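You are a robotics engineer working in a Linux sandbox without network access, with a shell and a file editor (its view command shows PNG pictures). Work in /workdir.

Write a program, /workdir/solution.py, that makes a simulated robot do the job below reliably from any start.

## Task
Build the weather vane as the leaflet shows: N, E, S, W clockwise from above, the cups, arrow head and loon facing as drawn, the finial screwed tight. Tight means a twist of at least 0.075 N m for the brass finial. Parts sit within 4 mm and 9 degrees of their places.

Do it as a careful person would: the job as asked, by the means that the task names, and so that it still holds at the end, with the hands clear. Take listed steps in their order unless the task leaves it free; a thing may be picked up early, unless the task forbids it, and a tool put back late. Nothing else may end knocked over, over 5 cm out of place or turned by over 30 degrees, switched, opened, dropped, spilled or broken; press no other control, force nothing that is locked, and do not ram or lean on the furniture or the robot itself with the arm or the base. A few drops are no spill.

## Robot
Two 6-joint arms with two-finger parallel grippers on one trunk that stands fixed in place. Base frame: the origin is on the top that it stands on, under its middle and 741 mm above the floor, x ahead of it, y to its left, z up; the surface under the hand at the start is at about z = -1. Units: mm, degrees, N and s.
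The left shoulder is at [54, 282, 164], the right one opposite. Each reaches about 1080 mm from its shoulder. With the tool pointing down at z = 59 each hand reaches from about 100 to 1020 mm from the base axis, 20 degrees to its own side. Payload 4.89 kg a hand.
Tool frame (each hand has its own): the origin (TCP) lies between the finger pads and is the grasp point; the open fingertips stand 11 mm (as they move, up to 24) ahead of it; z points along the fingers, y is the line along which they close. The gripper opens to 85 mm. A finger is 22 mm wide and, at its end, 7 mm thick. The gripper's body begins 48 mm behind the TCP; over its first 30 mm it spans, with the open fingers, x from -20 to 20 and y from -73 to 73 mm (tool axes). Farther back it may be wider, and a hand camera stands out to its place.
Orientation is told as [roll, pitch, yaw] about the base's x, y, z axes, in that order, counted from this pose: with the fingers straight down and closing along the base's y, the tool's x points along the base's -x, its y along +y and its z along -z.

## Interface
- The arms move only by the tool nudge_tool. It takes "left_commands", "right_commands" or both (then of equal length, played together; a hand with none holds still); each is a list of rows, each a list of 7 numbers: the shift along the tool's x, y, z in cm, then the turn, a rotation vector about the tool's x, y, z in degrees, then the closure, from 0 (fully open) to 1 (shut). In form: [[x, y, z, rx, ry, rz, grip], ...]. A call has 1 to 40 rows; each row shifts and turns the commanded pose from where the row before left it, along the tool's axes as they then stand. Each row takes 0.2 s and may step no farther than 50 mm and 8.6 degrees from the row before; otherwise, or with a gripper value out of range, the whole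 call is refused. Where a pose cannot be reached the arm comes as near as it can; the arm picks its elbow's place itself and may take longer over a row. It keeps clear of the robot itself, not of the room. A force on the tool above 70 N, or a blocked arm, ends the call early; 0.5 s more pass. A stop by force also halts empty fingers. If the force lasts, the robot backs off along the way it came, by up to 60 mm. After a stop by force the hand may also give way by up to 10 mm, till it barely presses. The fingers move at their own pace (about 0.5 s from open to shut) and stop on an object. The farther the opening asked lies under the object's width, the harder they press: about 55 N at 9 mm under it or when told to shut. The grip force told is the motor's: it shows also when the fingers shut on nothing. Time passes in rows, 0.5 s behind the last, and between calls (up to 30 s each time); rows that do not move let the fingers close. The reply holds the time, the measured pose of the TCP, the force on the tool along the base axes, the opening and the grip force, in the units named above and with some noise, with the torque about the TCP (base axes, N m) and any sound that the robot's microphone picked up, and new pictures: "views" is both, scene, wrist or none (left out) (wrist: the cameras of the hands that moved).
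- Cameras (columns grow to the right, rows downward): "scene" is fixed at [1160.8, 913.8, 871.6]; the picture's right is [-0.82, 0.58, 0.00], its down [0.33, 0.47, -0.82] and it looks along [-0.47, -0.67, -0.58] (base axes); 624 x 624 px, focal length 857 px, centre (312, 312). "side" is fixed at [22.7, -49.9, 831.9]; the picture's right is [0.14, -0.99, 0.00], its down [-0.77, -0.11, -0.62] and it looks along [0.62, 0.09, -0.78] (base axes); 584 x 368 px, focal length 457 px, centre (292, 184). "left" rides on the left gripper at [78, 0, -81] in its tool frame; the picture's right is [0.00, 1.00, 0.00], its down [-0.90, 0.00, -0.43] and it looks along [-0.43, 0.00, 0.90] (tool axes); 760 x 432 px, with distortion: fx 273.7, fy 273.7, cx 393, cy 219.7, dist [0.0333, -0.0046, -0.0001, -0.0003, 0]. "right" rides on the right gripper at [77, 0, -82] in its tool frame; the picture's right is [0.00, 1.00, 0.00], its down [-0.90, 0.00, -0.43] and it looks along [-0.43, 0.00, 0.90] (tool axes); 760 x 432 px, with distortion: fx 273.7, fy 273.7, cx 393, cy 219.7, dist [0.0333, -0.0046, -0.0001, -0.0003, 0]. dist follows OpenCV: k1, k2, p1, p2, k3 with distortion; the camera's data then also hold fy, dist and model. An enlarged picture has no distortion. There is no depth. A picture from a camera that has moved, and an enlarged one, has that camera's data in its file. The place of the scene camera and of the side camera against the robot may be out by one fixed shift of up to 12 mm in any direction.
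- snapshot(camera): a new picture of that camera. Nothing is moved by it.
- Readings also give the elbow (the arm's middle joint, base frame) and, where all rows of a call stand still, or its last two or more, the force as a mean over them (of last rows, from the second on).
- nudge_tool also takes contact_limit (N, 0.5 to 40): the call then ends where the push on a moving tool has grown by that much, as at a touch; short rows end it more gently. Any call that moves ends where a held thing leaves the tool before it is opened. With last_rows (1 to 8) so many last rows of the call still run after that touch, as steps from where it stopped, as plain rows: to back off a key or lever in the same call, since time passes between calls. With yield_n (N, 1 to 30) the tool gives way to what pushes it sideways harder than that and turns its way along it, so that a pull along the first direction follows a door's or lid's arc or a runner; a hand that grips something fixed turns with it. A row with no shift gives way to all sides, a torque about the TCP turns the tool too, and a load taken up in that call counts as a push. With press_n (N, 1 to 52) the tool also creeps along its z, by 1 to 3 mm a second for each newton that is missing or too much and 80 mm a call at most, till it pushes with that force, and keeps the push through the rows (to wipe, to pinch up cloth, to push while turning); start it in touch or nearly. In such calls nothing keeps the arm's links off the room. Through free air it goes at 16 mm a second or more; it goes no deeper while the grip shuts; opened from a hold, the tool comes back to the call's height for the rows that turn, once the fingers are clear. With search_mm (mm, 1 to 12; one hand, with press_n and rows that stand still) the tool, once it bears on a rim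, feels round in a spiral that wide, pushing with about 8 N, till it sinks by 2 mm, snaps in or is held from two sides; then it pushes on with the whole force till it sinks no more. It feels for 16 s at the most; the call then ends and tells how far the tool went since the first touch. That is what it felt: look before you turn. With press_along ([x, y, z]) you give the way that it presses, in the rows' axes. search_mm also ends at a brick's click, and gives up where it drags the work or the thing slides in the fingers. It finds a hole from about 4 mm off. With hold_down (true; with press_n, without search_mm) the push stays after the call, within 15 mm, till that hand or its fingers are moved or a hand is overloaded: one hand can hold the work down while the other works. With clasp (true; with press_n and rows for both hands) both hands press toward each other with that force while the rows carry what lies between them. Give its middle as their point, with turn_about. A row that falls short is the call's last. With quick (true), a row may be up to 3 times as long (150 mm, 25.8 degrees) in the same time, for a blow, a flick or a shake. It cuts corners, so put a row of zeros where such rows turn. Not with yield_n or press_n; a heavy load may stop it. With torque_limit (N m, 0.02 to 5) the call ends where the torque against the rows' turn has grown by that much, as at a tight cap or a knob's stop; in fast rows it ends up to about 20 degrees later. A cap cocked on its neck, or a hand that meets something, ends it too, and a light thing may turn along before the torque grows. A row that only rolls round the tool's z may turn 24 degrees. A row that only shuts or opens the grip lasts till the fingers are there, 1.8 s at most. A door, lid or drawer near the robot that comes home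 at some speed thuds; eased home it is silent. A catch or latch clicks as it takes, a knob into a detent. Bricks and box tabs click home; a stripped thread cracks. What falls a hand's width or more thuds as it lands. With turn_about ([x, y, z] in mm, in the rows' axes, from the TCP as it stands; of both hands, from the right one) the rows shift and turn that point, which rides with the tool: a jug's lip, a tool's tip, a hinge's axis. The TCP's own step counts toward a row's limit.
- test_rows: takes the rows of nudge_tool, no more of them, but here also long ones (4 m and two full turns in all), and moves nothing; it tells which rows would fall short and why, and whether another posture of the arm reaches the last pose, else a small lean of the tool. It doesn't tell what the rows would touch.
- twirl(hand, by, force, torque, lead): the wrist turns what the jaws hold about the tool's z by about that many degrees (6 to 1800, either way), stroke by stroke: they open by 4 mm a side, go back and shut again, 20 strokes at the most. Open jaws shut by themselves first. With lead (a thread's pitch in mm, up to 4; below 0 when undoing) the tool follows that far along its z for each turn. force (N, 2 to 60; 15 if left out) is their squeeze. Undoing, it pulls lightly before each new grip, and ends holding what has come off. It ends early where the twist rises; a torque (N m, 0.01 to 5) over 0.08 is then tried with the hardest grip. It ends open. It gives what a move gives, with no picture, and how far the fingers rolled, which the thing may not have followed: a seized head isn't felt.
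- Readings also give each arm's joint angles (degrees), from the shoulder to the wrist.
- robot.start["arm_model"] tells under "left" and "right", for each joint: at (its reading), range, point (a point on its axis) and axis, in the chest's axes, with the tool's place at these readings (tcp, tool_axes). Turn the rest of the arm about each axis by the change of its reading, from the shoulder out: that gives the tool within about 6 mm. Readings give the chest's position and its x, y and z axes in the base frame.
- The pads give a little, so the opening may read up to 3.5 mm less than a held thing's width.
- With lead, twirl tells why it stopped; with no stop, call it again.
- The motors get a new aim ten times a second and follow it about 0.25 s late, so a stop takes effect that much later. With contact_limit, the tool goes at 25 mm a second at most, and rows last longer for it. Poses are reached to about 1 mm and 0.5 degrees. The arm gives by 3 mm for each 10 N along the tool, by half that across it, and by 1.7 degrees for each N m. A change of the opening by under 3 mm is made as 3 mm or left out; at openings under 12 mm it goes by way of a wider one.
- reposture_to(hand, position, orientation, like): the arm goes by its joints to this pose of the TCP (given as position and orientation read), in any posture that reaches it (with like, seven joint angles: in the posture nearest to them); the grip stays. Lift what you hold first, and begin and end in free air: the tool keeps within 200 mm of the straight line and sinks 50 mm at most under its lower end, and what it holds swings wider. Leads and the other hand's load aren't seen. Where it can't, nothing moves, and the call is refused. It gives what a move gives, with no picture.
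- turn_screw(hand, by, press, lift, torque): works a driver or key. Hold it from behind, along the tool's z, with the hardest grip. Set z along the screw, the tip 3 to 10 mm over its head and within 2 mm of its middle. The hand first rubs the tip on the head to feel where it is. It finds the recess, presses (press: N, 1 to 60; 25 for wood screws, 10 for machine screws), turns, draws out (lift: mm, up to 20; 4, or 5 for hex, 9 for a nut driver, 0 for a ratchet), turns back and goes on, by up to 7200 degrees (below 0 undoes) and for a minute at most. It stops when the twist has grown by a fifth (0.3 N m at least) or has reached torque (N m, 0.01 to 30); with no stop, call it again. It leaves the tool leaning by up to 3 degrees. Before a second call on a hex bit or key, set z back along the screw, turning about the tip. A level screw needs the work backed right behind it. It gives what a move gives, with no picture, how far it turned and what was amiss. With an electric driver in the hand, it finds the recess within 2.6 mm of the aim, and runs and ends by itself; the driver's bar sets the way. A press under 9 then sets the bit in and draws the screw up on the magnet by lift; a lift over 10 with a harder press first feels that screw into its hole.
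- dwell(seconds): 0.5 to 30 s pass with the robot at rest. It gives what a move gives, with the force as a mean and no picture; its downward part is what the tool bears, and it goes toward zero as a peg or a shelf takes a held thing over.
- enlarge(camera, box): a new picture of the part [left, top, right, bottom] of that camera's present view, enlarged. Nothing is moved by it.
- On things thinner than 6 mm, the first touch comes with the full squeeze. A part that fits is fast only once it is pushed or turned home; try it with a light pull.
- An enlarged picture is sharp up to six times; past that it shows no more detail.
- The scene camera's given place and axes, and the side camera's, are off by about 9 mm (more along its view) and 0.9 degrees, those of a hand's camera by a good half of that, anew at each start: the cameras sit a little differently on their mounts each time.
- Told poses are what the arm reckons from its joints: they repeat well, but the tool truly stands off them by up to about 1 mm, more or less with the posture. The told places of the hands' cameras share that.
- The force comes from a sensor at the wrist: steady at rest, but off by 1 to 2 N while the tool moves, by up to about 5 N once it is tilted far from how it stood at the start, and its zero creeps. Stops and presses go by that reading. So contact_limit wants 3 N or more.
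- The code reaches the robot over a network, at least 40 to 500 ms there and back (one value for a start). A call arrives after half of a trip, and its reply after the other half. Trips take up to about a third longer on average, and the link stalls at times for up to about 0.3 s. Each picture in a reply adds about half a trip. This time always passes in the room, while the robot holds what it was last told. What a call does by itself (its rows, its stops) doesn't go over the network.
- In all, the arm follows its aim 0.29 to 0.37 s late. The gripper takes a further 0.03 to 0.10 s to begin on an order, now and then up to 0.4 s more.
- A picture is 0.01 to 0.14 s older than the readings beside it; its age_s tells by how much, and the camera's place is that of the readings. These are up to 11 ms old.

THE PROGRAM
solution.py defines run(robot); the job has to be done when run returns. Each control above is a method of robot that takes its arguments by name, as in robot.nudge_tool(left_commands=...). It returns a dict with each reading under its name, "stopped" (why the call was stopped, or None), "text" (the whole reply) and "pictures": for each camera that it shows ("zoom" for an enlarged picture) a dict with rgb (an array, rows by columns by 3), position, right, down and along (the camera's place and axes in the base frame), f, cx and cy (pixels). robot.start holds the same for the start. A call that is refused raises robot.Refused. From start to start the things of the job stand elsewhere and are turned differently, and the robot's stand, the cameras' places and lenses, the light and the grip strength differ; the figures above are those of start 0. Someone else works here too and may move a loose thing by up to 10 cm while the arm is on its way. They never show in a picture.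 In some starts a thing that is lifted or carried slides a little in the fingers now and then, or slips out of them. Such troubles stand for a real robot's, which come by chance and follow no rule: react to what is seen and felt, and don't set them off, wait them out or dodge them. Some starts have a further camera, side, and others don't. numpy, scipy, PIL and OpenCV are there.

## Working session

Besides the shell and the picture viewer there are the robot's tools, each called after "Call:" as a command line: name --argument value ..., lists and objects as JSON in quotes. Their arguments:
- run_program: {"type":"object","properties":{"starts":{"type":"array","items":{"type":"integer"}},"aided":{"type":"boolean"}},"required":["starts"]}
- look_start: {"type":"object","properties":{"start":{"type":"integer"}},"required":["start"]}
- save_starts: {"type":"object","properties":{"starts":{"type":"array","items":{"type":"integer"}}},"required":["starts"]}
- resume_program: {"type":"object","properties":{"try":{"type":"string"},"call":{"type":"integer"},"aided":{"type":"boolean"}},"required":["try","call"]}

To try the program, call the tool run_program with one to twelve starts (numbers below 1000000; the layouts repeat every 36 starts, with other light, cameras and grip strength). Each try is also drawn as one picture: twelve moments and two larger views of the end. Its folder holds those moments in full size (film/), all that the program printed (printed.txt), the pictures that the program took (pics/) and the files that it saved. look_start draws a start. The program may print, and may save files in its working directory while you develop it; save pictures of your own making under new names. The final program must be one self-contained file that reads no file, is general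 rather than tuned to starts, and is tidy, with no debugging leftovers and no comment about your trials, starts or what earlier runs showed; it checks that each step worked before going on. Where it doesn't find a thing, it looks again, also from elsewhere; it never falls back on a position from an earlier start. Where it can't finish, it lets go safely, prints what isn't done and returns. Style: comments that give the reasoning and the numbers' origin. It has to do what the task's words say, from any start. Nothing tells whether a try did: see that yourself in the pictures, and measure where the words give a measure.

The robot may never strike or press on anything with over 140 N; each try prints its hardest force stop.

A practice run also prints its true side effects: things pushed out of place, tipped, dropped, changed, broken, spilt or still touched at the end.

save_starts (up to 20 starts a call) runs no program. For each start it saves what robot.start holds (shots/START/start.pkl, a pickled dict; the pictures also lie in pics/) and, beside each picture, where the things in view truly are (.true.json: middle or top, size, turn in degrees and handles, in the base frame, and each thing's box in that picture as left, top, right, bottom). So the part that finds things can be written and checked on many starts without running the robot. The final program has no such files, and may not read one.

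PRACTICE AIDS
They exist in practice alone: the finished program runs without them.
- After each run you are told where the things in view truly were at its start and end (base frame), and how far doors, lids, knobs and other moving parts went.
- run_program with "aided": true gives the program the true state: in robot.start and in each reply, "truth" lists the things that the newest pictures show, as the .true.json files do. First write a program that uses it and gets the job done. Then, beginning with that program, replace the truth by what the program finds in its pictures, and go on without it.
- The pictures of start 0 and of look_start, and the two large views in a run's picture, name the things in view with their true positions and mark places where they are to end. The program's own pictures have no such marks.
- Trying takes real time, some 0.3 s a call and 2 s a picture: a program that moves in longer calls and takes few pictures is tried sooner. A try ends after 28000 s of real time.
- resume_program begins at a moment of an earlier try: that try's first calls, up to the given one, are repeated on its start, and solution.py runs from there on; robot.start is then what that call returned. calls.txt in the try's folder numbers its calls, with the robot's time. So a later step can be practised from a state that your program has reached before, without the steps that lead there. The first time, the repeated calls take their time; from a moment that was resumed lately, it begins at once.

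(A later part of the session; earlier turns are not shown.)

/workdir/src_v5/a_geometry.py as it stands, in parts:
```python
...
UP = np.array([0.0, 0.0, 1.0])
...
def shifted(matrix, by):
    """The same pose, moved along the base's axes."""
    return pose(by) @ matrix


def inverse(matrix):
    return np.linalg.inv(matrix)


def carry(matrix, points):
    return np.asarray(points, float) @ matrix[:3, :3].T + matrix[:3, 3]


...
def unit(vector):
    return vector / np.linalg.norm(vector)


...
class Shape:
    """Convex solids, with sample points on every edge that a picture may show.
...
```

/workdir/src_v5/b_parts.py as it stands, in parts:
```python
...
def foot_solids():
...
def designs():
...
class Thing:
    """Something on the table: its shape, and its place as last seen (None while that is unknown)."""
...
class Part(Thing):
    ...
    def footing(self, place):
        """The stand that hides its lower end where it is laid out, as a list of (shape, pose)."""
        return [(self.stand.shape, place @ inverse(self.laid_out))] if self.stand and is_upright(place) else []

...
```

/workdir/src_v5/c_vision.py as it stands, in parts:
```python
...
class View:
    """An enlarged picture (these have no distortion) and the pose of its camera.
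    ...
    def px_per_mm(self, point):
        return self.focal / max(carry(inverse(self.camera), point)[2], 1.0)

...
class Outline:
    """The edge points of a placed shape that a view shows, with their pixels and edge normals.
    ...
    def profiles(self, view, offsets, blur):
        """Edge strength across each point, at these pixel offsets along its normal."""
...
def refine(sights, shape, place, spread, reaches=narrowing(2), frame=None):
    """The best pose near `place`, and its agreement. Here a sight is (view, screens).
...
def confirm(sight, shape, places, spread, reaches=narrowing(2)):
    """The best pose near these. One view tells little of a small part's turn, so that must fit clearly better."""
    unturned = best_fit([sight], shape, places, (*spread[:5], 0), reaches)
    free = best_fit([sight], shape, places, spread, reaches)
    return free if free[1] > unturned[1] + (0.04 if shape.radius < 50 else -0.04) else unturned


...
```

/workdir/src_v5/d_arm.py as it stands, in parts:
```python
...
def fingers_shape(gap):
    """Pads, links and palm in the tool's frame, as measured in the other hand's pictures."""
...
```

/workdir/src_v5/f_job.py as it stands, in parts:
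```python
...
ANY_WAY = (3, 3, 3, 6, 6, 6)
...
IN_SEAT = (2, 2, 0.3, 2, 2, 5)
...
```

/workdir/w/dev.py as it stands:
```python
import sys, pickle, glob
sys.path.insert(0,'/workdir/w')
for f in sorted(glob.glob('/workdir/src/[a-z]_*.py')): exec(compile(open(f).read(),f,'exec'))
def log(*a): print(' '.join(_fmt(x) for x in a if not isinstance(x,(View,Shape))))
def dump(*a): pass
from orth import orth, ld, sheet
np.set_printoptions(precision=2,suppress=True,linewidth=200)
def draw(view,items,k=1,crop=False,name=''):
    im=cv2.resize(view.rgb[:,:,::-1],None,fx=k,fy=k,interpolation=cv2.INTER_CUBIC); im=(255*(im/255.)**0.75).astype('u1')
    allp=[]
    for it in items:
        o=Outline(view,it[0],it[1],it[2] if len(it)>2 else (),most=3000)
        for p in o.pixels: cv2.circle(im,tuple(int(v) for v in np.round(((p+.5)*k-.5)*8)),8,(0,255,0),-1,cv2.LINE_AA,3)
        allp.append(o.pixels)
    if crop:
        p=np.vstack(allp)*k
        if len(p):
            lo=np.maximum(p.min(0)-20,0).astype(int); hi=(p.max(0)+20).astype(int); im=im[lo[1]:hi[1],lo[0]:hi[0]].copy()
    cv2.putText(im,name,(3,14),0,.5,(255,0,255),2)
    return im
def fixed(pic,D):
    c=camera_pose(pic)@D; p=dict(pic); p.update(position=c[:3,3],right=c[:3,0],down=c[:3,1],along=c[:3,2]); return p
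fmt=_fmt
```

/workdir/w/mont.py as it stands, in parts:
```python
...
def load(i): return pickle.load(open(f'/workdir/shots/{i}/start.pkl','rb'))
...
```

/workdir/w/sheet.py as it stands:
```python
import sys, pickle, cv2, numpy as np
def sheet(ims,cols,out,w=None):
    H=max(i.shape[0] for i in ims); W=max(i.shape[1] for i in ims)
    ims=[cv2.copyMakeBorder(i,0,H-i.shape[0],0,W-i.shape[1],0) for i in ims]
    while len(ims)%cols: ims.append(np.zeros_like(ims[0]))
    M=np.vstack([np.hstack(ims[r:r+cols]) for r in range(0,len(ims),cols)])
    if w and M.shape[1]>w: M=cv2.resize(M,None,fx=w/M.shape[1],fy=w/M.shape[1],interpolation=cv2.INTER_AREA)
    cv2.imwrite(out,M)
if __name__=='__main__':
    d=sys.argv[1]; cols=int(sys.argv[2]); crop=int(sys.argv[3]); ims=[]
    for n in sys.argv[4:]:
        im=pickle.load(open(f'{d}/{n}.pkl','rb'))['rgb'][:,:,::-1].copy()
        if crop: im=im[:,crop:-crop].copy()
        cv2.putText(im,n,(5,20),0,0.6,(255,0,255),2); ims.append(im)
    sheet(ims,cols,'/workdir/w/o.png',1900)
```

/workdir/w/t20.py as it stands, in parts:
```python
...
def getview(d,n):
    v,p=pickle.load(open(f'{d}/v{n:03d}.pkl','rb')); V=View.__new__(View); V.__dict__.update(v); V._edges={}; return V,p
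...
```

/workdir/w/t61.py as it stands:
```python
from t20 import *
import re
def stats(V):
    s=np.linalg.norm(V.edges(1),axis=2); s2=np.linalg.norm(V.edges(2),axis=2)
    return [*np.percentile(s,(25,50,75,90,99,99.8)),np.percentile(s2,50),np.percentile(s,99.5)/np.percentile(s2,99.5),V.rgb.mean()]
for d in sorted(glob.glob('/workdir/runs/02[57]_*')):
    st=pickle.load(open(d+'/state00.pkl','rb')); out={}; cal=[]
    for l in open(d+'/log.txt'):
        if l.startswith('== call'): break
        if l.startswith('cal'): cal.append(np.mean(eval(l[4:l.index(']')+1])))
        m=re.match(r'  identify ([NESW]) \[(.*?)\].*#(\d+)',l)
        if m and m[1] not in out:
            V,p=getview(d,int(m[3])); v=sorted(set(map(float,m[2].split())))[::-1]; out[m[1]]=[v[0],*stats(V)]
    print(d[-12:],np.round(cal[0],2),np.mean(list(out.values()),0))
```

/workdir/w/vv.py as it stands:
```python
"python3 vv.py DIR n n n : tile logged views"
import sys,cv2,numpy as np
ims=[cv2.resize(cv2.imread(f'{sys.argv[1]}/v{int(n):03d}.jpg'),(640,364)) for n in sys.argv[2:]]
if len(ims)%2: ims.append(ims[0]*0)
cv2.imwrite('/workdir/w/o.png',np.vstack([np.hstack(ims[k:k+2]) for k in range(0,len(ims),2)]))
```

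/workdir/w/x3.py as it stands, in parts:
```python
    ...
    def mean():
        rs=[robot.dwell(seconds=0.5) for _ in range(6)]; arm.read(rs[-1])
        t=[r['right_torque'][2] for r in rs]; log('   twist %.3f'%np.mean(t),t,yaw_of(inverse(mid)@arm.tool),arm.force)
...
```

```bash
cd /workdir/w; ls ../runs | tail -32 | tr '\n' ' '; ls ../runs/025_start101 | tr '\n' ' ' | cut -c1-300; ls ../runs/027_start215 | wc -l; sed -i "s/02\[57\]_/027_/" t61.py; python3 t61.py
```

```text
021_start68 022_start2 023_start57 024_start38 024_start57 025_start101 025_start114 025_start129 026_start200 026_start201 026_start202 026_start203 026_start204 026_start205 026_start206 026_start207 026_start208 026_start209 026_start210 026_start211 027_start212 027_start213 027_start214 027_start215 027_start216 027_start217 027_start218 027_start219 027_start220 027_start221 027_start222 027_start223 calls.txt log.txt printed.txt solution.py v001.jpg v002.jpg v003.jpg v004.jpg v005.jpg v006.jpg v007.jpg v008.jpg v009.jpg v010.jpg v011.jpg v012.jpg v013.jpg v014.jpg v015.jpg v016.jpg v017.jpg v018.jpg v019.jpg v020.jpg v021.jpg v022.jpg v023.jpg v024.jpg v025.jpg v026.jpg v027.jpg v028.jpg v029.j
574
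027_start212 0.92 [  0.85   0.48   0.82   1.45   3.9   31.    49.85   1.16   0.79 119.42]
027_start213 0.9 [  0.79   0.41   0.72   1.39   3.43  31.57  52.24   1.18   0.8  116.92]
027_start214 0.92 [  0.85   0.51   0.87   1.52   3.84  30.29  50.02   1.22   0.79 132.75]
027_start215 0.87 [  0.69   0.42   0.72   1.26   3.19  24.63  36.54   1.06   0.72 100.23]
027_start216 0.91 [  0.82   0.42   0.74   1.43   3.69  31.39  51.34   1.2    0.78 124.13]
027_start217 0.92 [  0.85   0.64   1.08   1.82   3.98  30.17  49.75   1.31   0.79 122.92]
027_start218 0.94 [  0.86   0.66   1.14   1.99   5.48  37.02  56.03   1.41   0.81 129.87]
027_start219 0.93 [  0.88   0.5    0.86   1.54   4.06  34.86  52.88   1.19   0.77 127.6 ]
027_start220 0.89 [  0.8    0.38   0.68   1.35   3.28  29.18  49.79   1.15   0.86 120.82]
027_start221 0.94 [  0.89   0.5    0.86   1.56   4.08  35.64  55.01   1.25   0.8  113.5 ]
027_start222 0.92 [  0.79   0.41   0.72   1.35   3.33  28.61  49.64   1.13   0.79 118.69]
027_start223 0.93 [  0.84   0.44   0.76   1.37   3.68  30.25  47.38   1.15   0.77 118.19]
```

```bash
cd /workdir/w; ls ../runs/027_start215/pics | head -40 | tr '\n' ' '; cat ../runs/027_start215/pics/$(ls ../runs/027_start215/pics | grep json | sed -n 8p); grep -n "def ld" -A8 orth.py
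```

```text
000_left.json 000_left.png 000_right.json 000_right.png 000_scene.json 000_scene.png 000_side.json 000_side.png 006_zoom.json 006_zoom.png 010_zoom.json 010_zoom.png 011_zoom.json 011_zoom.png 014_zoom.json 014_zoom.png 018_zoom.json 018_zoom.png 022_zoom.json 022_zoom.png 026_zoom.json 026_zoom.png 029_zoom.json 029_zoom.png 034_zoom.json 034_zoom.png 040_zoom.json 040_zoom.png 043_zoom.json 043_zoom.png 047_zoom.json 047_zoom.png 051_zoom.json 051_zoom.png 054_zoom.json 054_zoom.png 059_zoom.json 059_zoom.png 063_zoom.json 063_zoom.png {"position": [436.7, 8.7, 411.9], "right": [-0.0002, 1.0, -0.0053], "down": [0.9007, 0.0024, 0.4343], "along": [0.4343, -0.0047, -0.9007], "f": 890.8, "cx": 384.5, "cy": 517.3, "age_s": 0.025}20:def ld(d,n): return pickle.load(open(f'/workdir/runs/{d}/{n}.pkl','rb'))
```

```bash
cd /workdir/w; cat > t62.py <<'E'
from t20 import *
import re,json
import dev
def pic(f):
    p=json.load(open(f[:-3]+'json')); p['rgb']=cv2.imread(f)[:,:,::-1].copy(); return p
def strengths(view,shape,place,screens=()):
    o=Outline(view,shape,place,screens); slack=max(view.slack*view.px_per_mm(carry(place,shape.middle)),1.0)
    return o.profiles(view,np.linspace(-slack,slack,7),1).max(1),o.weights
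if __name__=='__main__':
  for d in sorted(glob.glob('/workdir/runs/027_*')):
    st=pickle.load(open(d+'/state00.pkl','rb')); s=st['scale']; foot=Shape(foot_solids(),scale=s,step=2)
    fs=sorted(glob.glob(d+'/pics/0[0-6]?_zoom.png')); row=[]
    for k,ff in enumerate((fs[3:8],fs[9:14])):
        a=np.concatenate([strengths(View(pic(f),st['arms'][k][0]),foot,st['board'])[0] for f in ff])
        row+=list(np.percentile(a,(25,50)))
    D={x.name:x for x in designs()}; out={}
    for l in open(d+'/log.txt'):
        if l.startswith('== call'): break
        m=re.match(r'  identify ([NESW]) \[(.*?)\].*#(\d+)',l)
        if m and len(out.setdefault(m[1],[]))<2:
            V,p=getview(d,int(m[3])); P=Part(D[m[1]],s,Thing('x',None),np.eye(4))
            out[m[1]].append((*strengths(V,P.shape,p[-1],P.footing(p[-1])),np.percentile(V.rgb.mean(2),90)))
    o=sum(out.values(),[]); a=np.concatenate([x[0] for x in o]); w=np.concatenate([x[1] for x in o])
    print(d[-3:],'foot R/L',np.array(row),'letters',np.percentile(a,(25,50)),'white %.0f'%np.mean([x[2] for x in o]),np.array([np.average(a**2/(a**2+e**2),weights=w) for e in (2.5,3,3.5,4,5)]))
E
python3 t62.py
```

```text
212 foot R/L [17.15 28.77 16.42 30.32] letters [ 9.58 15.52] white 162 [0.9  0.88 0.86 0.84 0.81]
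213 foot R/L [12.55 25.55  9.72 22.37] letters [6.38 9.68] white 171 [0.87 0.84 0.81 0.78 0.73]
214 foot R/L [16.82 28.52 13.46 26.89] letters [ 9.38 14.74] white 182 [0.91 0.89 0.87 0.86 0.82]
215 foot R/L [ 9.68 19.11  3.84 11.32] letters [4.23 7.32] white 144 [0.8  0.76 0.72 0.69 0.62]
216 foot R/L [14.33 27.5   7.23 17.32] letters [ 7.37 12.58] white 181 [0.88 0.86 0.84 0.81 0.77]
217 foot R/L [17.09 28.87  9.85 21.29] letters [10.01 15.84] white 169 [0.9  0.89 0.87 0.85 0.82]
218 foot R/L [19.4  33.03 10.67 21.37] letters [ 9.91 16.55] white 192 [0.91 0.89 0.87 0.86 0.82]
219 foot R/L [17.73 29.6  12.83 24.75] letters [11.06 18.08] white 183 [0.91 0.9  0.89 0.87 0.84]
220 foot R/L [12.59 24.1   9.22 19.48] letters [ 6.18 10.45] white 158 [0.87 0.85 0.82 0.79 0.74]
221 foot R/L [19.89 34.26 14.07 25.37] letters [11.42 21.56] white 173 [0.92 0.91 0.89 0.88 0.85]
222 foot R/L [14.06 25.84  8.88 20.22] letters [ 6.44 10.32] white 166 [0.87 0.84 0.81 0.78 0.73]
223 foot R/L [16.02 27.98 13.18 26.51] letters [ 8.94 15.3 ] white 177 [0.89 0.87 0.86 0.84 0.8 ]
```

```bash
cd /workdir/runs; for s in 217 219 221; do echo "#### $s"; sed -n '/^plan bar/,/^plan finial/p' 027_start$s/log.txt | grep -v -E "^  (free|side)" | cut -c1-140 | uniq -w 50; done
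```

```text
#### 217
plan bar left tilts 0.00 0.02 cam 0.00 width 23.77 pinch [-0.0, 0.0, 17.46]
  close 0.94 (-1.0 0.6 -0.0 |-0.0 0.0 0.1) #101
  shut 23.60 23.77 (0.5 0.0 -0.2 |-0.2 0.1 -0.1) [0.4, -0.2, -0.6]
  track foot 0.94 (-0.4 0.3 -0.0 |0.0 -0.0 0.0) #102
  held 0.92 (0.1 0.4 0.1 |-0.1 -0.1 -0.0) 23.60 #103
  down 26.69 (0.8 -0.8 26.1 |0.0 -0.1 0.0) [0.6, -0.4, -0.3] 23.60
  down 5 (0.0 -0.4 6.1 |-0.3 0.2 0.0) [-0.1, -0.3, -0.6] 23.60
  down -1.50 (0.0 -0.3 0.5 |-0.3 0.2 0.0) [-0.2, -0.9, 4.4] 23.60
  track bar 0.94 (0.2 -0.7 0.7 |-1.2 -0.0 -0.1) #105
== call 567 t 912.30 cpu 157.60 wall 1645.51
plan loon left tilts 0.00 1.16 cam -0.00 width 4.95 pinch [-0.0, 0.0, 11.29]
  close 0.93 (-0.9 -0.6 0.0 |-0.0 0.0 0.1) #106
  shut 4.80 4.95 (0.3 0.4 -0.3 |-0.0 0.1 0.1) [0.4, -0.6, -0.8]
  track foot 0.95 (-0.0 -0.4 -0.0 |0.0 0.0 -0.1) #107
  track bar 0.93 (-0.2 0.1 -0.2 |-0.1 -1.2 0.5) #108
  held 0.82 (0.1 0.6 0.1 |0.0 -0.0 -0.0) 4.80 #109
  down 6.38 (-0.0 -0.6 6.9 |-0.1 0.5 0.1) [0.4, -0.4, -0.4] 4.80
  down -1.50 (-0.6 -0.2 -2.3 |-0.1 0.4 0.1) [0.1, -0.3, -0.1] 4.80
  track bar 0.89 (0.1 0.4 0.3 |0.5 -2.2 0.5) #111
  track loon 0.90 (-0.7 0.7 3.2 |1.5 -0.7 0.3) #112
!! the loon isn't at its place
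== call 599 t 954.20 cpu 161.98 wall 1719.14
plan loon left tilts 4.15 3.52 cam -0.07 width 4.95 pinch [-0.0, 0.0, 11.29]
  close 0.86 (-0.4 0.1 0.0 |0.0 0.0 0.1) #113
  shut 4.80 4.95 (-0.2 -0.3 0.6 |0.2 -0.0 -0.0) [0.2, -0.4, -0.1]
  track foot 0.92 (0.1 -0.3 0.0 |-0.0 0.0 0.2) #114
  track bar 0.96 (-0.1 0.4 0.0 |1.7 2.3 -0.7) #115
  held 0.82 (0.1 -0.0 0.0 |-0.0 -0.0 0.1) 4.80 #116
  down 6.38 (0.5 -0.2 7.0 |0.1 -0.3 0.1) [-0.3, -0.7, -0.4] 4.80
  down -1.50 (-0.1 -0.5 -2.1 |0.1 -0.1 0.1) [0.5, -3.7, -0.2] 4.80
  track bar 0.92 (-0.0 -0.0 0.0 |-0.7 -2.2 0.6) #119
  track loon 0.88 (-0.4 0.8 3.5 |1.0 -1.8 0.5) #120
!! the loon isn't at its place
== call 631 t 992.00 cpu 166.00 wall 1796.97
plan loon left tilts 5.27 3.35 cam -0.09 width 4.95 pinch [-0.0, 0.0, 11.29]
  close 0.87 (-0.6 0.0 0.0 |-0.0 -0.0 -0.1) #121
  shut 4.80 4.95 (-0.3 -0.2 -0.2 |-0.6 0.0 -0.4) [0.2, 0.6, -0.5]
  track foot 0.93 (-0.1 0.1 -0.0 |0.0 -0.0 -0.0) #122
  track bar 0.95 (-0.1 0.2 -0.2 |0.8 2.3 -0.8) #123
  held 0.80 (0.0 0.1 0.0 |-0.0 0.0 -0.2) 4.80 #124
  down 6.38 (0.0 0.5 6.2 |0.2 -0.2 0.2) [0.6, -0.4, 0.4] 4.80
  down -1.50 (-0.1 0.5 -1.7 |0.2 -0.2 0.2) [0.7, -0.4, -0.2] 4.80
  track bar 0.92 (0.1 -0.2 0.2 |-0.4 -2.3 -0.1) #127
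  track loon 0.89 (0.1 -0.0 0.0 |-1.0 -0.9 0.1) #128
== call 663 t 1029.40 cpu 170.17 wall 1878.46
plan arrow left tilts 0.00 3.40 cam -0.00 width 5.94 pinch [-0.0, 0.0, 11.31]
  close 0.93 (-0.9 -0.9 -0.0 |0.0 0.0 0.0) #129
  shut 6.00 5.94 (0.0 -0.5 -0.0 |0.1 0.3 -0.3) [-0.4, -0.1, 0.1]
  track foot 0.94 (-0.3 0.1 -0.0 |-0.0 -0.0 -0.1) #130
  track bar 0.88 (0.3 0.3 -0.1 |-0.0 0.5 -0.3) #131
  held 0.91 (-0.1 -0.2 0.1 |0.0 -0.0 -0.3) 6.00 #132
  down 6.38 (0.0 -0.4 6.1 |-0.2 -0.1 -0.0) [0.2, -0.3, -0.7] 6.00
  down -1.50 (-0.3 -0.2 -1.0 |-0.2 -0.1 -0.0) [0.5, -0.4, -0.5] 6.00
  track bar 0.88 (0.1 -0.1 -0.0 |0.3 0.3 -0.3) #134
  track arrow 0.77 (-0.7 0.4 -0.0 |-0.9 1.5 -0.0) #135
== call 694 t 1066.30 cpu 174.41 wall 1943.28
room right -8.91 58.71
card 2.80 [-1.3, -1.3, -3.2]
leaflet 0.96 (291.0 126.8 -3.6 |-0.0 -0.0 95.2) #136
plan finial right tilts 10.25 9.98 cam 0.18 width 24.17 pinch [-7.0, 0.0, 20.93]
#### 219
plan bar left tilts 0.00 0.02 cam 0.00 width 22.62 pinch [-0.0, 0.0, 17.52]
  close 0.95 (0.2 1.0 -0.0 |-0.0 -0.0 -0.1) #102
  shut 22.90 22.62 (-0.0 0.4 -0.3 |-0.0 0.1 0.3) [-0.3, -0.2, 1.4]
  track foot 0.95 (0.0 0.1 -0.0 |0.0 -0.0 0.0) #103
  held 0.93 (0.2 0.3 0.6 |-0.0 -0.1 -0.1) 22.90 #104
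  down 25.11 (0.6 -0.1 25.3 |-0.2 0.1 0.1) [0.2, -0.4, -0.3] 22.90
  down 5 (0.4 -0.1 5.2 |-0.2 0.1 0.1) [0.6, -0.3, 0.1] 22.90
  down -1.50 (0.2 -0.2 0.3 |-0.2 0.1 0.1) [-1.0, 0.3, 4.9] 22.90
  track bar 0.94 (0.1 -0.5 0.4 |-1.0 -0.0 0.1) #106
== call 570 t 1014.50 cpu 139.11 wall 1648.44
plan loon left tilts 0.00 1.01 cam -0.00 width 4.71 pinch [-0.0, 0.0, 15.28]
  close 0.94 (-0.9 -1.0 0.0 |-0.0 0.0 0.1) #107
  shut 4.90 4.71 (-0.5 -0.2 0.6 |-0.1 -0.1 0.1) [0.5, -0.2, 0.0]
  track foot 0.94 (-0.0 -0.1 -0.0 |0.0 0.0 -0.1) #108
  track bar 0.92 (-0.0 -0.4 -0.1 |0.1 -0.8 0.3) #109
  held 0.88 (0.1 0.3 0.1 |-0.1 -0.0 -0.0) 4.90 #110
  down 5.78 (-0.3 0.0 6.1 |0.7 0.1 0.1) [0.4, -1.1, 0.1] 4.90
  down -1.50 (-0.4 0.0 -1.3 |0.6 0.1 0.1) [0.6, -0.5, -0.4] 4.90
  track bar 0.95 (0.2 0.4 0.2 |0.2 -2.5 0.4) #112
  track loon 0.88 (-1.0 0.6 3.5 |1.8 0.0 0.3) #113
!! the loon isn't at its place
== call 602 t 1062.30 cpu 142.94 wall 1725.16
plan loon left tilts 2.04 1.88 cam 0.03 width 4.71 pinch [0.0, 0.0, 15.28]
  close 0.89 (-0.3 0.0 0.0 |0.0 0.0 0.2) #114
  shut 4.90 4.71 (-0.3 0.1 0.0 |0.3 0.1 -0.1) [-0.1, 0.0, -0.5]
  track foot 0.95 (-0.2 0.1 -0.0 |0.0 0.0 -0.0) #115
  track bar 0.93 (-0.0 0.0 -0.1 |-0.2 2.0 0.3) #116
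  held 0.89 (0.1 0.7 0.1 |0.1 0.0 -0.6) 4.90 #117
  down 5.78 (-0.5 0.3 5.4 |0.1 0.2 -0.3) [-0.1, 0.2, 0.0] 4.90
  down -1.50 (-0.7 0.1 -0.4 |0.1 0.2 -0.3) [0.6, 0.2, -0.1] 4.90
  track bar 0.93 (0.1 -0.1 0.2 |0.5 -2.0 -0.1) #120
  track loon 0.88 (-0.6 -0.7 2.7 |-0.6 -0.3 -0.6) #121
== call 635 t 1108.50 cpu 146.89 wall 1806.65
plan arrow left tilts 0.00 3.27 cam -0.00 width 5.66 pinch [-0.0, 0.0, 11.3]
  close 0.94 (-0.6 -1.2 -0.0 |0.0 0.0 0.0) #122
  shut 5.50 5.66 (-0.1 -0.1 -0.2 |0.2 0.3 -0.3) [1.1, -0.4, -0.2]
  track foot 0.96 (0.1 -0.3 -0.0 |0.0 -0.0 -0.0) #123
  track bar 0.90 (-0.4 0.0 0.0 |0.4 -0.7 0.3) #124
  held 0.97 (0.0 0.1 0.1 |-0.1 -0.1 -0.2) 5.50 #125
  down 5.78 (1.0 -0.6 5.5 |-0.2 -0.4 -0.4) [0.6, -0.8, -0.7] 5.50
  down -1.50 (0.5 -0.7 -2.0 |-0.2 -0.4 -0.4) [0.2, -0.6, 0.1] 5.50
  track bar 0.84 (0.3 0.2 0.0 |1.1 3.2 -0.3) #127
  track arrow 0.95 (-1.5 -0.8 -0.2 |-1.8 1.2 -0.0) #128
== call 666 t 1152.30 cpu 150.57 wall 1885.68
room right -6.38 61.23
card 2.90 [1.5, -0.4, -3.6]
leaflet 0.99 (287.0 89.1 -0.2 |-0.0 -0.0 94.1) #129
plan finial right tilts 5.13 5.01 cam 0.09 width 23.00 pinch [-7.0, 0.0, 21.0]
#### 221
plan bar left tilts 0.00 0.01 cam 0.00 width 23.27 pinch [-0.0, 0.0, 17.49]
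  close 0.95 (-0.4 -0.2 -0.0 |-0.0 0.0 0.0) #101
  shut 23.20 23.27 (-0.1 0.1 -0.5 |-0.2 -0.1 0.1) [-0.1, -0.1, -0.6]
  track foot 0.95 (-0.1 0.1 -0.0 |-0.0 0.0 -0.0) #102
  held 0.92 (0.1 0.3 -0.0 |-0.0 -0.1 0.1) 23.20 #103
  down 25.99 (0.0 -0.2 25.7 |-0.1 -0.3 -0.0) [0.5, 0.1, -0.2] 23.20
  down 5 (-0.3 -0.4 5.9 |-0.1 0.4 -0.1) [0.0, 0.8, 0.1] 23.20
  down -1.50 (-0.2 -0.4 0.4 |-0.1 0.3 -0.0) [-0.2, 1.4, 4.8] 23.20
  track bar 0.94 (-0.3 -0.3 0.6 |-1.6 0.0 -0.0) #105
== call 551 t 985.40 cpu 155.26 wall 1686.50
plan loon left tilts 0.00 1.60 cam -0.00 width 4.85 pinch [-0.0, 0.0, 11.28]
  close 0.94 (-0.1 -0.1 0.0 |0.0 0.0 0.1) #106
  shut 4.90 4.85 (-0.1 -0.1 -0.2 |-0.0 -0.2 0.1) [0.2, -0.4, 0.3]
  track foot 0.94 (0.3 -0.3 -0.0 |-0.0 -0.0 0.0) #107
  track bar 0.96 (-0.1 0.2 -0.2 |2.5 -0.8 -0.3) #108
  held 0.85 (0.1 0.5 0.1 |0.0 -0.0 0.3) 4.90 #109
  down 6.12 (-0.3 0.3 6.6 |0.2 0.1 0.1) [0.8, -0.8, -0.5] 4.90
  down -1.50 (-0.1 0.3 -1.7 |0.2 0.1 0.1) [0.9, 1.0, -1.2] 4.90
  track bar 0.93 (0.5 0.2 0.4 |-0.9 -2.4 0.4) #111
  track loon 0.89 (-0.9 0.7 3.3 |1.2 0.2 0.4) #112
!! the loon isn't at its place
== call 576 t 1023.80 cpu 159.44 wall 1740.19
plan loon left tilts 3.27 3.22 cam -0.05 width 4.85 pinch [-0.0, 0.0, 11.28]
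  close 0.89 (-0.3 -0.1 0.0 |0.0 0.0 0.1) #113
  shut 4.90 4.85 (0.1 -0.2 -0.3 |0.3 0.1 -0.1) [1.0, 0.7, -0.6]
  track foot 0.96 (0.2 -0.1 -0.0 |-0.0 0.0 0.0) #114
  track bar 0.92 (0.0 0.2 -0.2 |1.1 2.2 -0.4) #115
  held 0.82 (-0.1 0.4 -0.0 |0.0 0.0 -0.2) 4.90 #116
  down 6.12 (-0.8 1.3 5.1 |0.0 0.2 -0.4) [0.4, -3.5, -0.7] 4.90
  down -1.50 (-0.8 0.5 -0.4 |-0.1 0.1 -0.3) [-0.3, -3.3, 0.9] 4.90
  track bar 0.94 (0.3 -0.1 0.2 |-1.0 -2.2 -0.1) #118
  track loon 0.88 (-1.2 0.5 3.1 |1.0 -0.2 0.4) #119
!! the loon isn't at its place
== call 608 t 1067.00 cpu 163.78 wall 1840.98
plan loon left tilts 3.57 3.16 cam -0.06 width 4.85 pinch [-0.0, 0.0, 11.28]
  close 0.89 (-0.7 -0.0 0.0 |0.0 0.0 0.0) #120
  shut 4.90 4.85 (0.1 -0.4 0.4 |-0.3 -0.1 -0.3) [0.2, -0.1, -0.3]
  track foot 0.96 (-0.1 -0.1 -0.0 |0.0 -0.0 -0.1) #121
  track bar 0.92 (0.1 -0.3 -0.1 |-1.3 2.0 -0.0) #122
  held 0.85 (0.0 0.2 0.0 |-0.0 -0.0 -0.2) 4.90 #123
   stop: touch
  down 6.12 (1.2 -0.2 12.1 |0.2 -0.3 0.3) [-0.4, -0.2, 1.9] 4.90
   stop: touch
  down 6.12 (1.1 -0.5 11.8 |0.2 -0.3 0.3) [-0.2, 0.6, 3.1] 4.90
!! the loon caught 12 mm over its place
== call 635 t 1105.70 cpu 167.96 wall 1913.06
  track foot 0.96 (0.2 0.2 -0.0 |-0.0 -0.0 0.1) #125
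  track bar 0.95 (0.0 0.3 -0.2 |2.0 0.3 -1.1) #126
  held 0.78 (-0.1 -0.5 -0.0 |-0.0 0.0 -0.0) 4.90 #127
  down 6.12 (-0.6 -0.1 5.8 |-0.0 0.2 0.1) [-0.7, -0.3, -0.9] 4.90
  down -1.50 (-1.0 0.1 -0.2 |-0.0 0.5 0.1) [0.5, -4.7, 0.3] 4.90
  track bar 0.94 (-0.2 -0.1 -0.2 |-0.4 -2.4 -0.0) #130
  track loon 0.87 (1.3 0.7 -0.1 |0.8 -1.4 0.4) #131
== call 653 t 1131.70 cpu 171.27 wall 2004.33
plan arrow left tilts 0.00 3.24 cam -0.00 width 5.82 pinch [-0.0, 0.0, 11.3]
  close 0.93 (-0.2 -0.7 -0.0 |0.0 0.0 0.0) #132
  shut 5.60 5.82 (0.1 0.2 0.4 |0.1 -0.3 -0.1) [-0.1, 0.4, -0.3]
  track foot 0.95 (-0.6 0.2 -0.0 |-0.0 -0.0 -0.1) #133
  track bar 0.90 (0.2 -0.2 -0.1 |-0.3 -0.1 0.3) #134
  held 0.96 (-0.2 -0.3 -0.0 |-0.0 0.1 0.2) 5.60 #135
  down 6.12 (0.4 -0.2 6.2 |-0.0 0.0 -0.2) [0.2, 0.5, -0.1] 5.60
  down -1.50 (-0.2 -0.1 -0.9 |-0.0 0.0 -0.2) [0.2, 0.1, -0.5] 5.60
  track bar 0.87 (-0.1 0.2 -0.0 |-0.4 -0.3 -0.4) #137
  track arrow 0.86 (-1.8 -0.3 -0.4 |-1.4 2.8 0.5) #138
== call 680 t 1169.50 cpu 175.19 wall 2068.85
room right -11.00 68.10
card 2.90 [-1.9, 0.2, -1.9]
leaflet 0.99 (289.5 112.3 -4.1 |-0.0 -0.0 90.8) #139
plan finial right tilts 0.29 0.02 cam -0.00 width 23.66 pinch [-0.0, 0.0, 20.96]
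```

```bash
cd /workdir/w; cat > t63.py <<'E'
from t20 import *
for s,ns in ((217,(112,120,128)),(219,(113,121)),(221,(112,119,131))):
    d=f'/workdir/runs/027_start{s}'; st=pickle.load(open(d+'/state00.pkl','rb')); D={x.name:x for x in designs()}; sh=Shape(D['loon'].solids,[],st['scale']); bar=Shape(D['bar'].solids,D['bar'].rims,st['scale'])
    for n in ns:
        V,p=getview(d,n); start=p[1]@inverse(p[0]); B=getview(d,n-1)[1][-1]; tool=V.told@inverse(st['mount'][1]); scr=[(fingers_shape(17),tool),(bar,B)]
        print(s,n,'ray',unit(start[:3,3]-V.camera[:3,3]),' '.join('%d:%.2f'%(z,confirm((V,scr),sh,[shifted(start,z*UP)],IN_SEAT)[1]) for z in (-4,-2,0,2,3,4,6,9)),fmt(inverse(start)@refine([(V,scr)],sh,start,ANY_WAY)[0]), 'bar',fmt(inverse(st['board'])@B))
E
python3 t63.py; python3 vv.py ../runs/027_start217 111 112 127 128
```

```text
217 112 ray [-0.04  0.4  -0.92] -4:0.87 -2:0.88 0:0.87 2:0.89 3:0.91 4:0.88 6:0.84 9:0.82 (-0.4 0.7 1.7 |1.6 -0.4 0.3) bar (0.5 -0.2 198.7 |-0.8 -3.4 1.0)
217 120 ray [-0.06  0.39 -0.92] -4:0.85 -2:0.86 0:0.86 2:0.89 3:0.88 4:0.87 6:0.85 9:0.84 (-0.1 -0.8 2.7 |-1.2 -1.9 -0.4) bar (0.6 -0.1 198.8 |0.3 -3.3 1.0)
217 128 ray [-0.07  0.4  -0.92] -4:0.88 -2:0.88 0:0.89 2:0.89 3:0.89 4:0.89 6:0.86 9:0.86 (-0.5 -0.1 2.1 |-1.1 -0.6 0.0) bar (0.4 0.0 198.8 |0.8 -3.3 0.0)
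219 113 ray [ 0.01  0.4  -0.92] -4:0.87 -2:0.87 0:0.87 2:0.88 3:0.90 4:0.89 6:0.87 9:0.88 (-1.1 0.6 1.2 |1.8 0.7 0.4) bar (-0.1 -1.2 188.9 |-0.7 -3.3 0.7)
219 121 ray [ 0.02  0.35 -0.94] -4:0.88 -2:0.87 0:0.87 2:0.87 3:0.88 4:0.87 6:0.85 9:0.84 (0.2 -0.5 2.6 |-0.4 -2.1 -0.5) bar (-0.2 -1.1 189.1 |-0.5 -3.2 0.9)
221 112 ray [-0.04  0.4  -0.92] -4:0.86 -2:0.86 0:0.88 2:0.89 3:0.89 4:0.88 6:0.87 9:0.84 (-0.1 0.7 1.1 |1.1 -0.6 0.3) bar (0.7 0.3 194.6 |0.0 -3.2 0.1)
221 119 ray [-0.04  0.4  -0.92] -4:0.86 -2:0.87 0:0.86 2:0.88 3:0.87 4:0.85 6:0.85 9:0.82 (-0.8 0.6 1.6 |1.2 -0.6 0.5) bar (1.2 0.3 194.5 |0.1 -3.2 -0.5)
221 131 ray [-0.03  0.39 -0.92] -4:0.87 -2:0.89 0:0.87 2:0.89 3:0.89 4:0.88 6:0.88 9:0.85 (1.4 0.6 -0.2 |0.6 -1.5 0.3) bar (1.2 0.2 194.1 |0.5 -3.2 -1.6)
```

View /workdir/w/o.png

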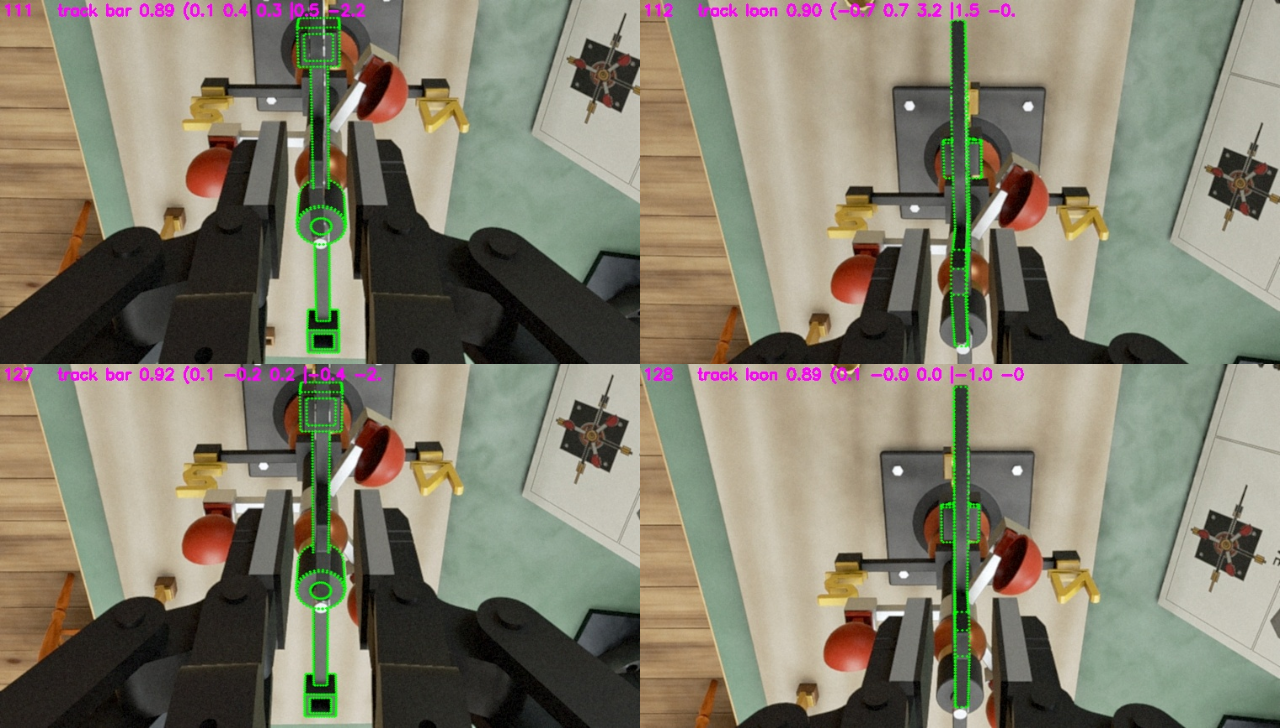

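```bash
cd /workdir/runs; echo "### 218"; sed -n '/^plan W/,/^plan sleeve/p' 027_start218/log.txt | grep -v -E "^  (free|side)" | cut -c1-140 | uniq -w 50; echo "### 218 loon";  sed -n '/^plan loon/,/^plan arrow/p' 027_start218/log.txt | cut -c1-140 | uniq -w 50;
```

```text
### 218
plan W right tilts 4.88 4.88 cam 0.09 width 5.87 pinch [0.0, 0.0, 11.31]
  close 0.93 (-0.5 -0.1 0.0 |-0.0 -0.0 -0.0) #52
  shut 17.90 5.87 (0.7 -0.1 -5.2 |-0.2 -0.3 0.3) [-0.1, -0.5, 0.2]
!! the fingers missed the W
== call 298 t 518.30 cpu 109.62 wall 993.28
  seek [[-346.0, 80.0] [-360.0, 214.0] [-261.0, 232.0]] #53
  identify W [0.83] (-377.5 78.3 14.0 |-0.1 0.1 -0.1) #54
plan W right tilts 5.12 4.88 cam 0.09 width 5.87 pinch [0.0, 0.0, 11.31]
  close 0.92 (-0.7 0.1 0.0 |-0.0 0.0 0.0) #56
  shut 17.90 5.87 (0.7 0.3 -5.3 |-0.1 -0.2 -0.2) [-0.1, -0.4, 0.5]
!! the fingers missed the W
== call 317 t 558.70 cpu 113.93 wall 1025.79
  seek [[-348.0, 80.0] [-375.0, 224.0] [-262.0, 232.0]] #57
  identify W [0.83] (-377.3 78.2 13.9 |-0.1 -0.0 -0.0) #58
plan W right tilts 4.98 4.88 cam 0.09 width 5.87 pinch [0.0, 0.0, 11.31]
  close 0.93 (-0.5 -0.1 0.0 |0.0 -0.0 0.0) #60
  shut 17.90 5.87 (0.3 -0.4 -4.5 |-0.3 0.0 0.1) [-0.5, -0.5, 0.6]
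!! the fingers missed the W
== call 336 t 600.00 cpu 118.91 wall 1065.52
  seek [[-348.0, 79.0] [-348.0, 217.0] [-264.0, 230.0]] #61
  identify W [0.83] (-377.6 78.2 14.1 |-0.1 0.1 -0.0) #62
plan W right tilts 5.12 4.88 cam 0.09 width 5.87 pinch [0.0, 0.0, 11.31]
  close 0.92 (-0.4 -0.2 0.0 |-0.0 -0.0 0.0) #64
  shut 17.90 5.87 (0.5 -0.5 -6.0 |-0.2 0.1 0.3) [-0.2, -0.2, 0.6]
!! the fingers missed the W
== call 355 t 641.00 cpu 123.87 wall 1108.44
  seek [[-348.0, 79.0] [-354.0, 214.0] [-261.0, 232.0]] #65
  identify W [0.83] (-377.4 78.3 13.9 |0.0 0.1 -0.0) #66
plan W right tilts 0.05 0.31 cam -0.00 width 5.87 pinch [0.0, 0.0, 11.31]
  close 0.92 (-0.3 0.0 0.0 |-0.0 -0.0 -0.0) #68
  shut 6.00 5.87 (0.0 -0.1 0.0 |-0.0 0.3 -0.0) [-0.4, -0.6, 0.1]
  track foot 0.95 (-0.1 -0.2 0.0 |-0.0 0.0 0.1) #69
  track cross 0.92 (-0.2 0.5 -0.1 |0.2 0.0 -0.1) #70
  held 0.90 (0.2 -0.6 -0.0 |-0.1 0.2 0.8) 6.00 #71
  down 6.22 (-0.3 0.0 6.3 |-0.1 0.2 0.0) [-0.2, -0.7, 0.5] 6.00
  down -1.50 (-0.5 -0.0 -1.8 |-0.1 0.2 0.0) [-0.3, -0.9, 1.0] 6.00
  track cross 0.93 (-0.2 0.3 -0.2 |-0.0 0.0 -0.0) #73
  track W 0.94 (0.0 0.2 -0.0 |0.1 -0.2 0.0) #74
== call 397 t 715.50 cpu 136.61 wall 1226.32
plan sleeve right tilts 30.00 29.99 cam 0.50 width 21.51 pinch [0.0, 0.0, 11.08]
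### 218 loon
plan loon left tilts 0.00 1.42 cam 0.00 width 4.89 pinch [0.0, 0.0, 11.28]
  close 0.95 (-0.7 1.4 0.0 |-0.0 0.0 0.1) #126
  shut 4.80 4.89 (-0.1 -0.1 0.1 |0.1 -0.2 0.1) [0.7, -0.1, 0.0]
  track foot 0.93 (-0.2 -0.6 0.0 |-0.0 0.0 0.1) #127
  track bar 0.92 (0.2 0.4 -0.1 |-0.1 -0.7 0.2) #128
  held 0.87 (0.0 0.4 0.0 |-0.0 -0.0 -0.1) 4.80 #129
  side 0.60 0.76 #130
  free 0.82 0.89 (1.0 0.5 -1.7 |0.1 -0.0 -0.1) !! slid #131
  free 0.89 0.88 (0.9 0.5 -1.6 |0.2 -0.4 0.0)
  down 6.22 (0.1 -0.1 6.2 |0.3 0.1 0.1) [0.5, -0.4, 0.4] 4.80
  down -1.50 (-0.2 -0.0 -1.4 |0.3 0.1 0.1) [1.5, -0.5, 0.7] 4.80
  track bar 0.86 (0.6 0.7 0.4 |0.2 -2.3 0.7) #132
  track loon 0.87 (-1.8 0.8 3.2 |2.0 2.9 -0.1) #133
!! the loon isn't at its place
== call 657 t 1098.80 cpu 178.02 wall 1805.67
plan loon left tilts 0.75 3.34 cam -0.00 width 4.89 pinch [-0.0, 0.0, 11.28]
  close 0.90 (-0.6 -0.0 -0.0 |-0.0 -0.0 -0.1) #134
  shut 4.80 4.89 (-0.6 -0.1 -0.3 |-0.1 0.1 0.1) [0.8, 0.0, -0.1]
  track foot 0.93 (0.5 0.5 0.0 |-0.0 0.0 0.0) #135
  track bar 0.92 (-0.2 -0.3 -0.6 |2.0 2.5 -0.5) #136
  held 0.81 (0.1 0.2 -0.0 |-0.0 -0.0 -0.3) 4.80 #137
  side 0.59 0.84 #138
  free 0.82 0.80 (-0.1 0.5 1.2 |0.2 -0.0 -0.9)
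  free 0.82 0.87 (-0.9 0.5 1.8 |0.3 -3.1 0.0)
   stop: touch
  down 6.22 (0.8 -0.1 11.9 |0.0 -0.0 -0.0) [1.3, -0.1, 1.2] 4.80
   stop: touch
  down 6.22 (0.8 -0.2 11.9 |0.0 -0.0 -0.0) [0.8, -0.4, 1.5] 4.80
!! the loon caught 12 mm over its place
== call 684 t 1132.90 cpu 181.72 wall 1875.57
  track foot 0.94 (-0.1 0.1 -0.0 |-0.0 0.0 0.1) #139
  track bar 0.93 (0.1 0.0 -0.1 |0.2 -0.2 0.2) #140
  held 0.80 (0.0 0.0 -0.0 |-0.0 0.0 -0.0) 4.80 #141
  side 0.59 0.83 #142
  free 0.81 0.80 (-0.4 0.2 1.1 |0.2 0.0 -0.6)
  free 0.81 0.86 (-1.0 0.5 1.9 |0.3 -3.1 0.4)
   stop: touch
  down 6.22 (0.6 0.0 12.5 |-0.1 0.1 -0.2) [1.0, 0.2, 1.8] 4.80
   stop: touch
  down 6.22 (0.5 -0.2 12.4 |-0.1 0.1 -0.2) [0.9, 0.5, 2.5] 4.80
!! the loon caught 12 mm over its place
== call 697 t 1151.30 cpu 184.48 wall 1939.31
  held 0.85 (0.0 0.3 -0.0 |-0.0 -0.0 -0.1) 4.80 #143
  side 0.59 0.82 #144
  free 0.84 0.82 (-0.3 0.3 1.0 |0.2 -0.0 -0.4)
  free 0.84 0.88 (-0.9 0.4 1.9 |0.2 -3.1 0.2)
  down 6.50 (0.3 0.2 6.1 |-0.0 -0.1 -0.1) [1.3, -0.6, 0.5] 4.80
  down -1.50 (0.1 -0.6 -0.1 |-0.0 -0.1 -0.1) [1.0, -0.1, 1.8] 4.80
  identify loon [0.92] (-87.4 -3.3 205.8 |-0.6 -3.5 0.1) #145
  track bar 0.90 (-0.1 -1.3 0.3 |-1.8 -1.8 0.3) #147
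  track loon 0.94 (0.1 1.3 2.3 |2.1 2.0 -0.3) #148
== call 721 t 1181.30 cpu 189.90 wall 2014.10
plan arrow left tilts 0.00 2.68 cam -0.00 width 5.87 pinch [-0.0, 0.0, 11.31]
```

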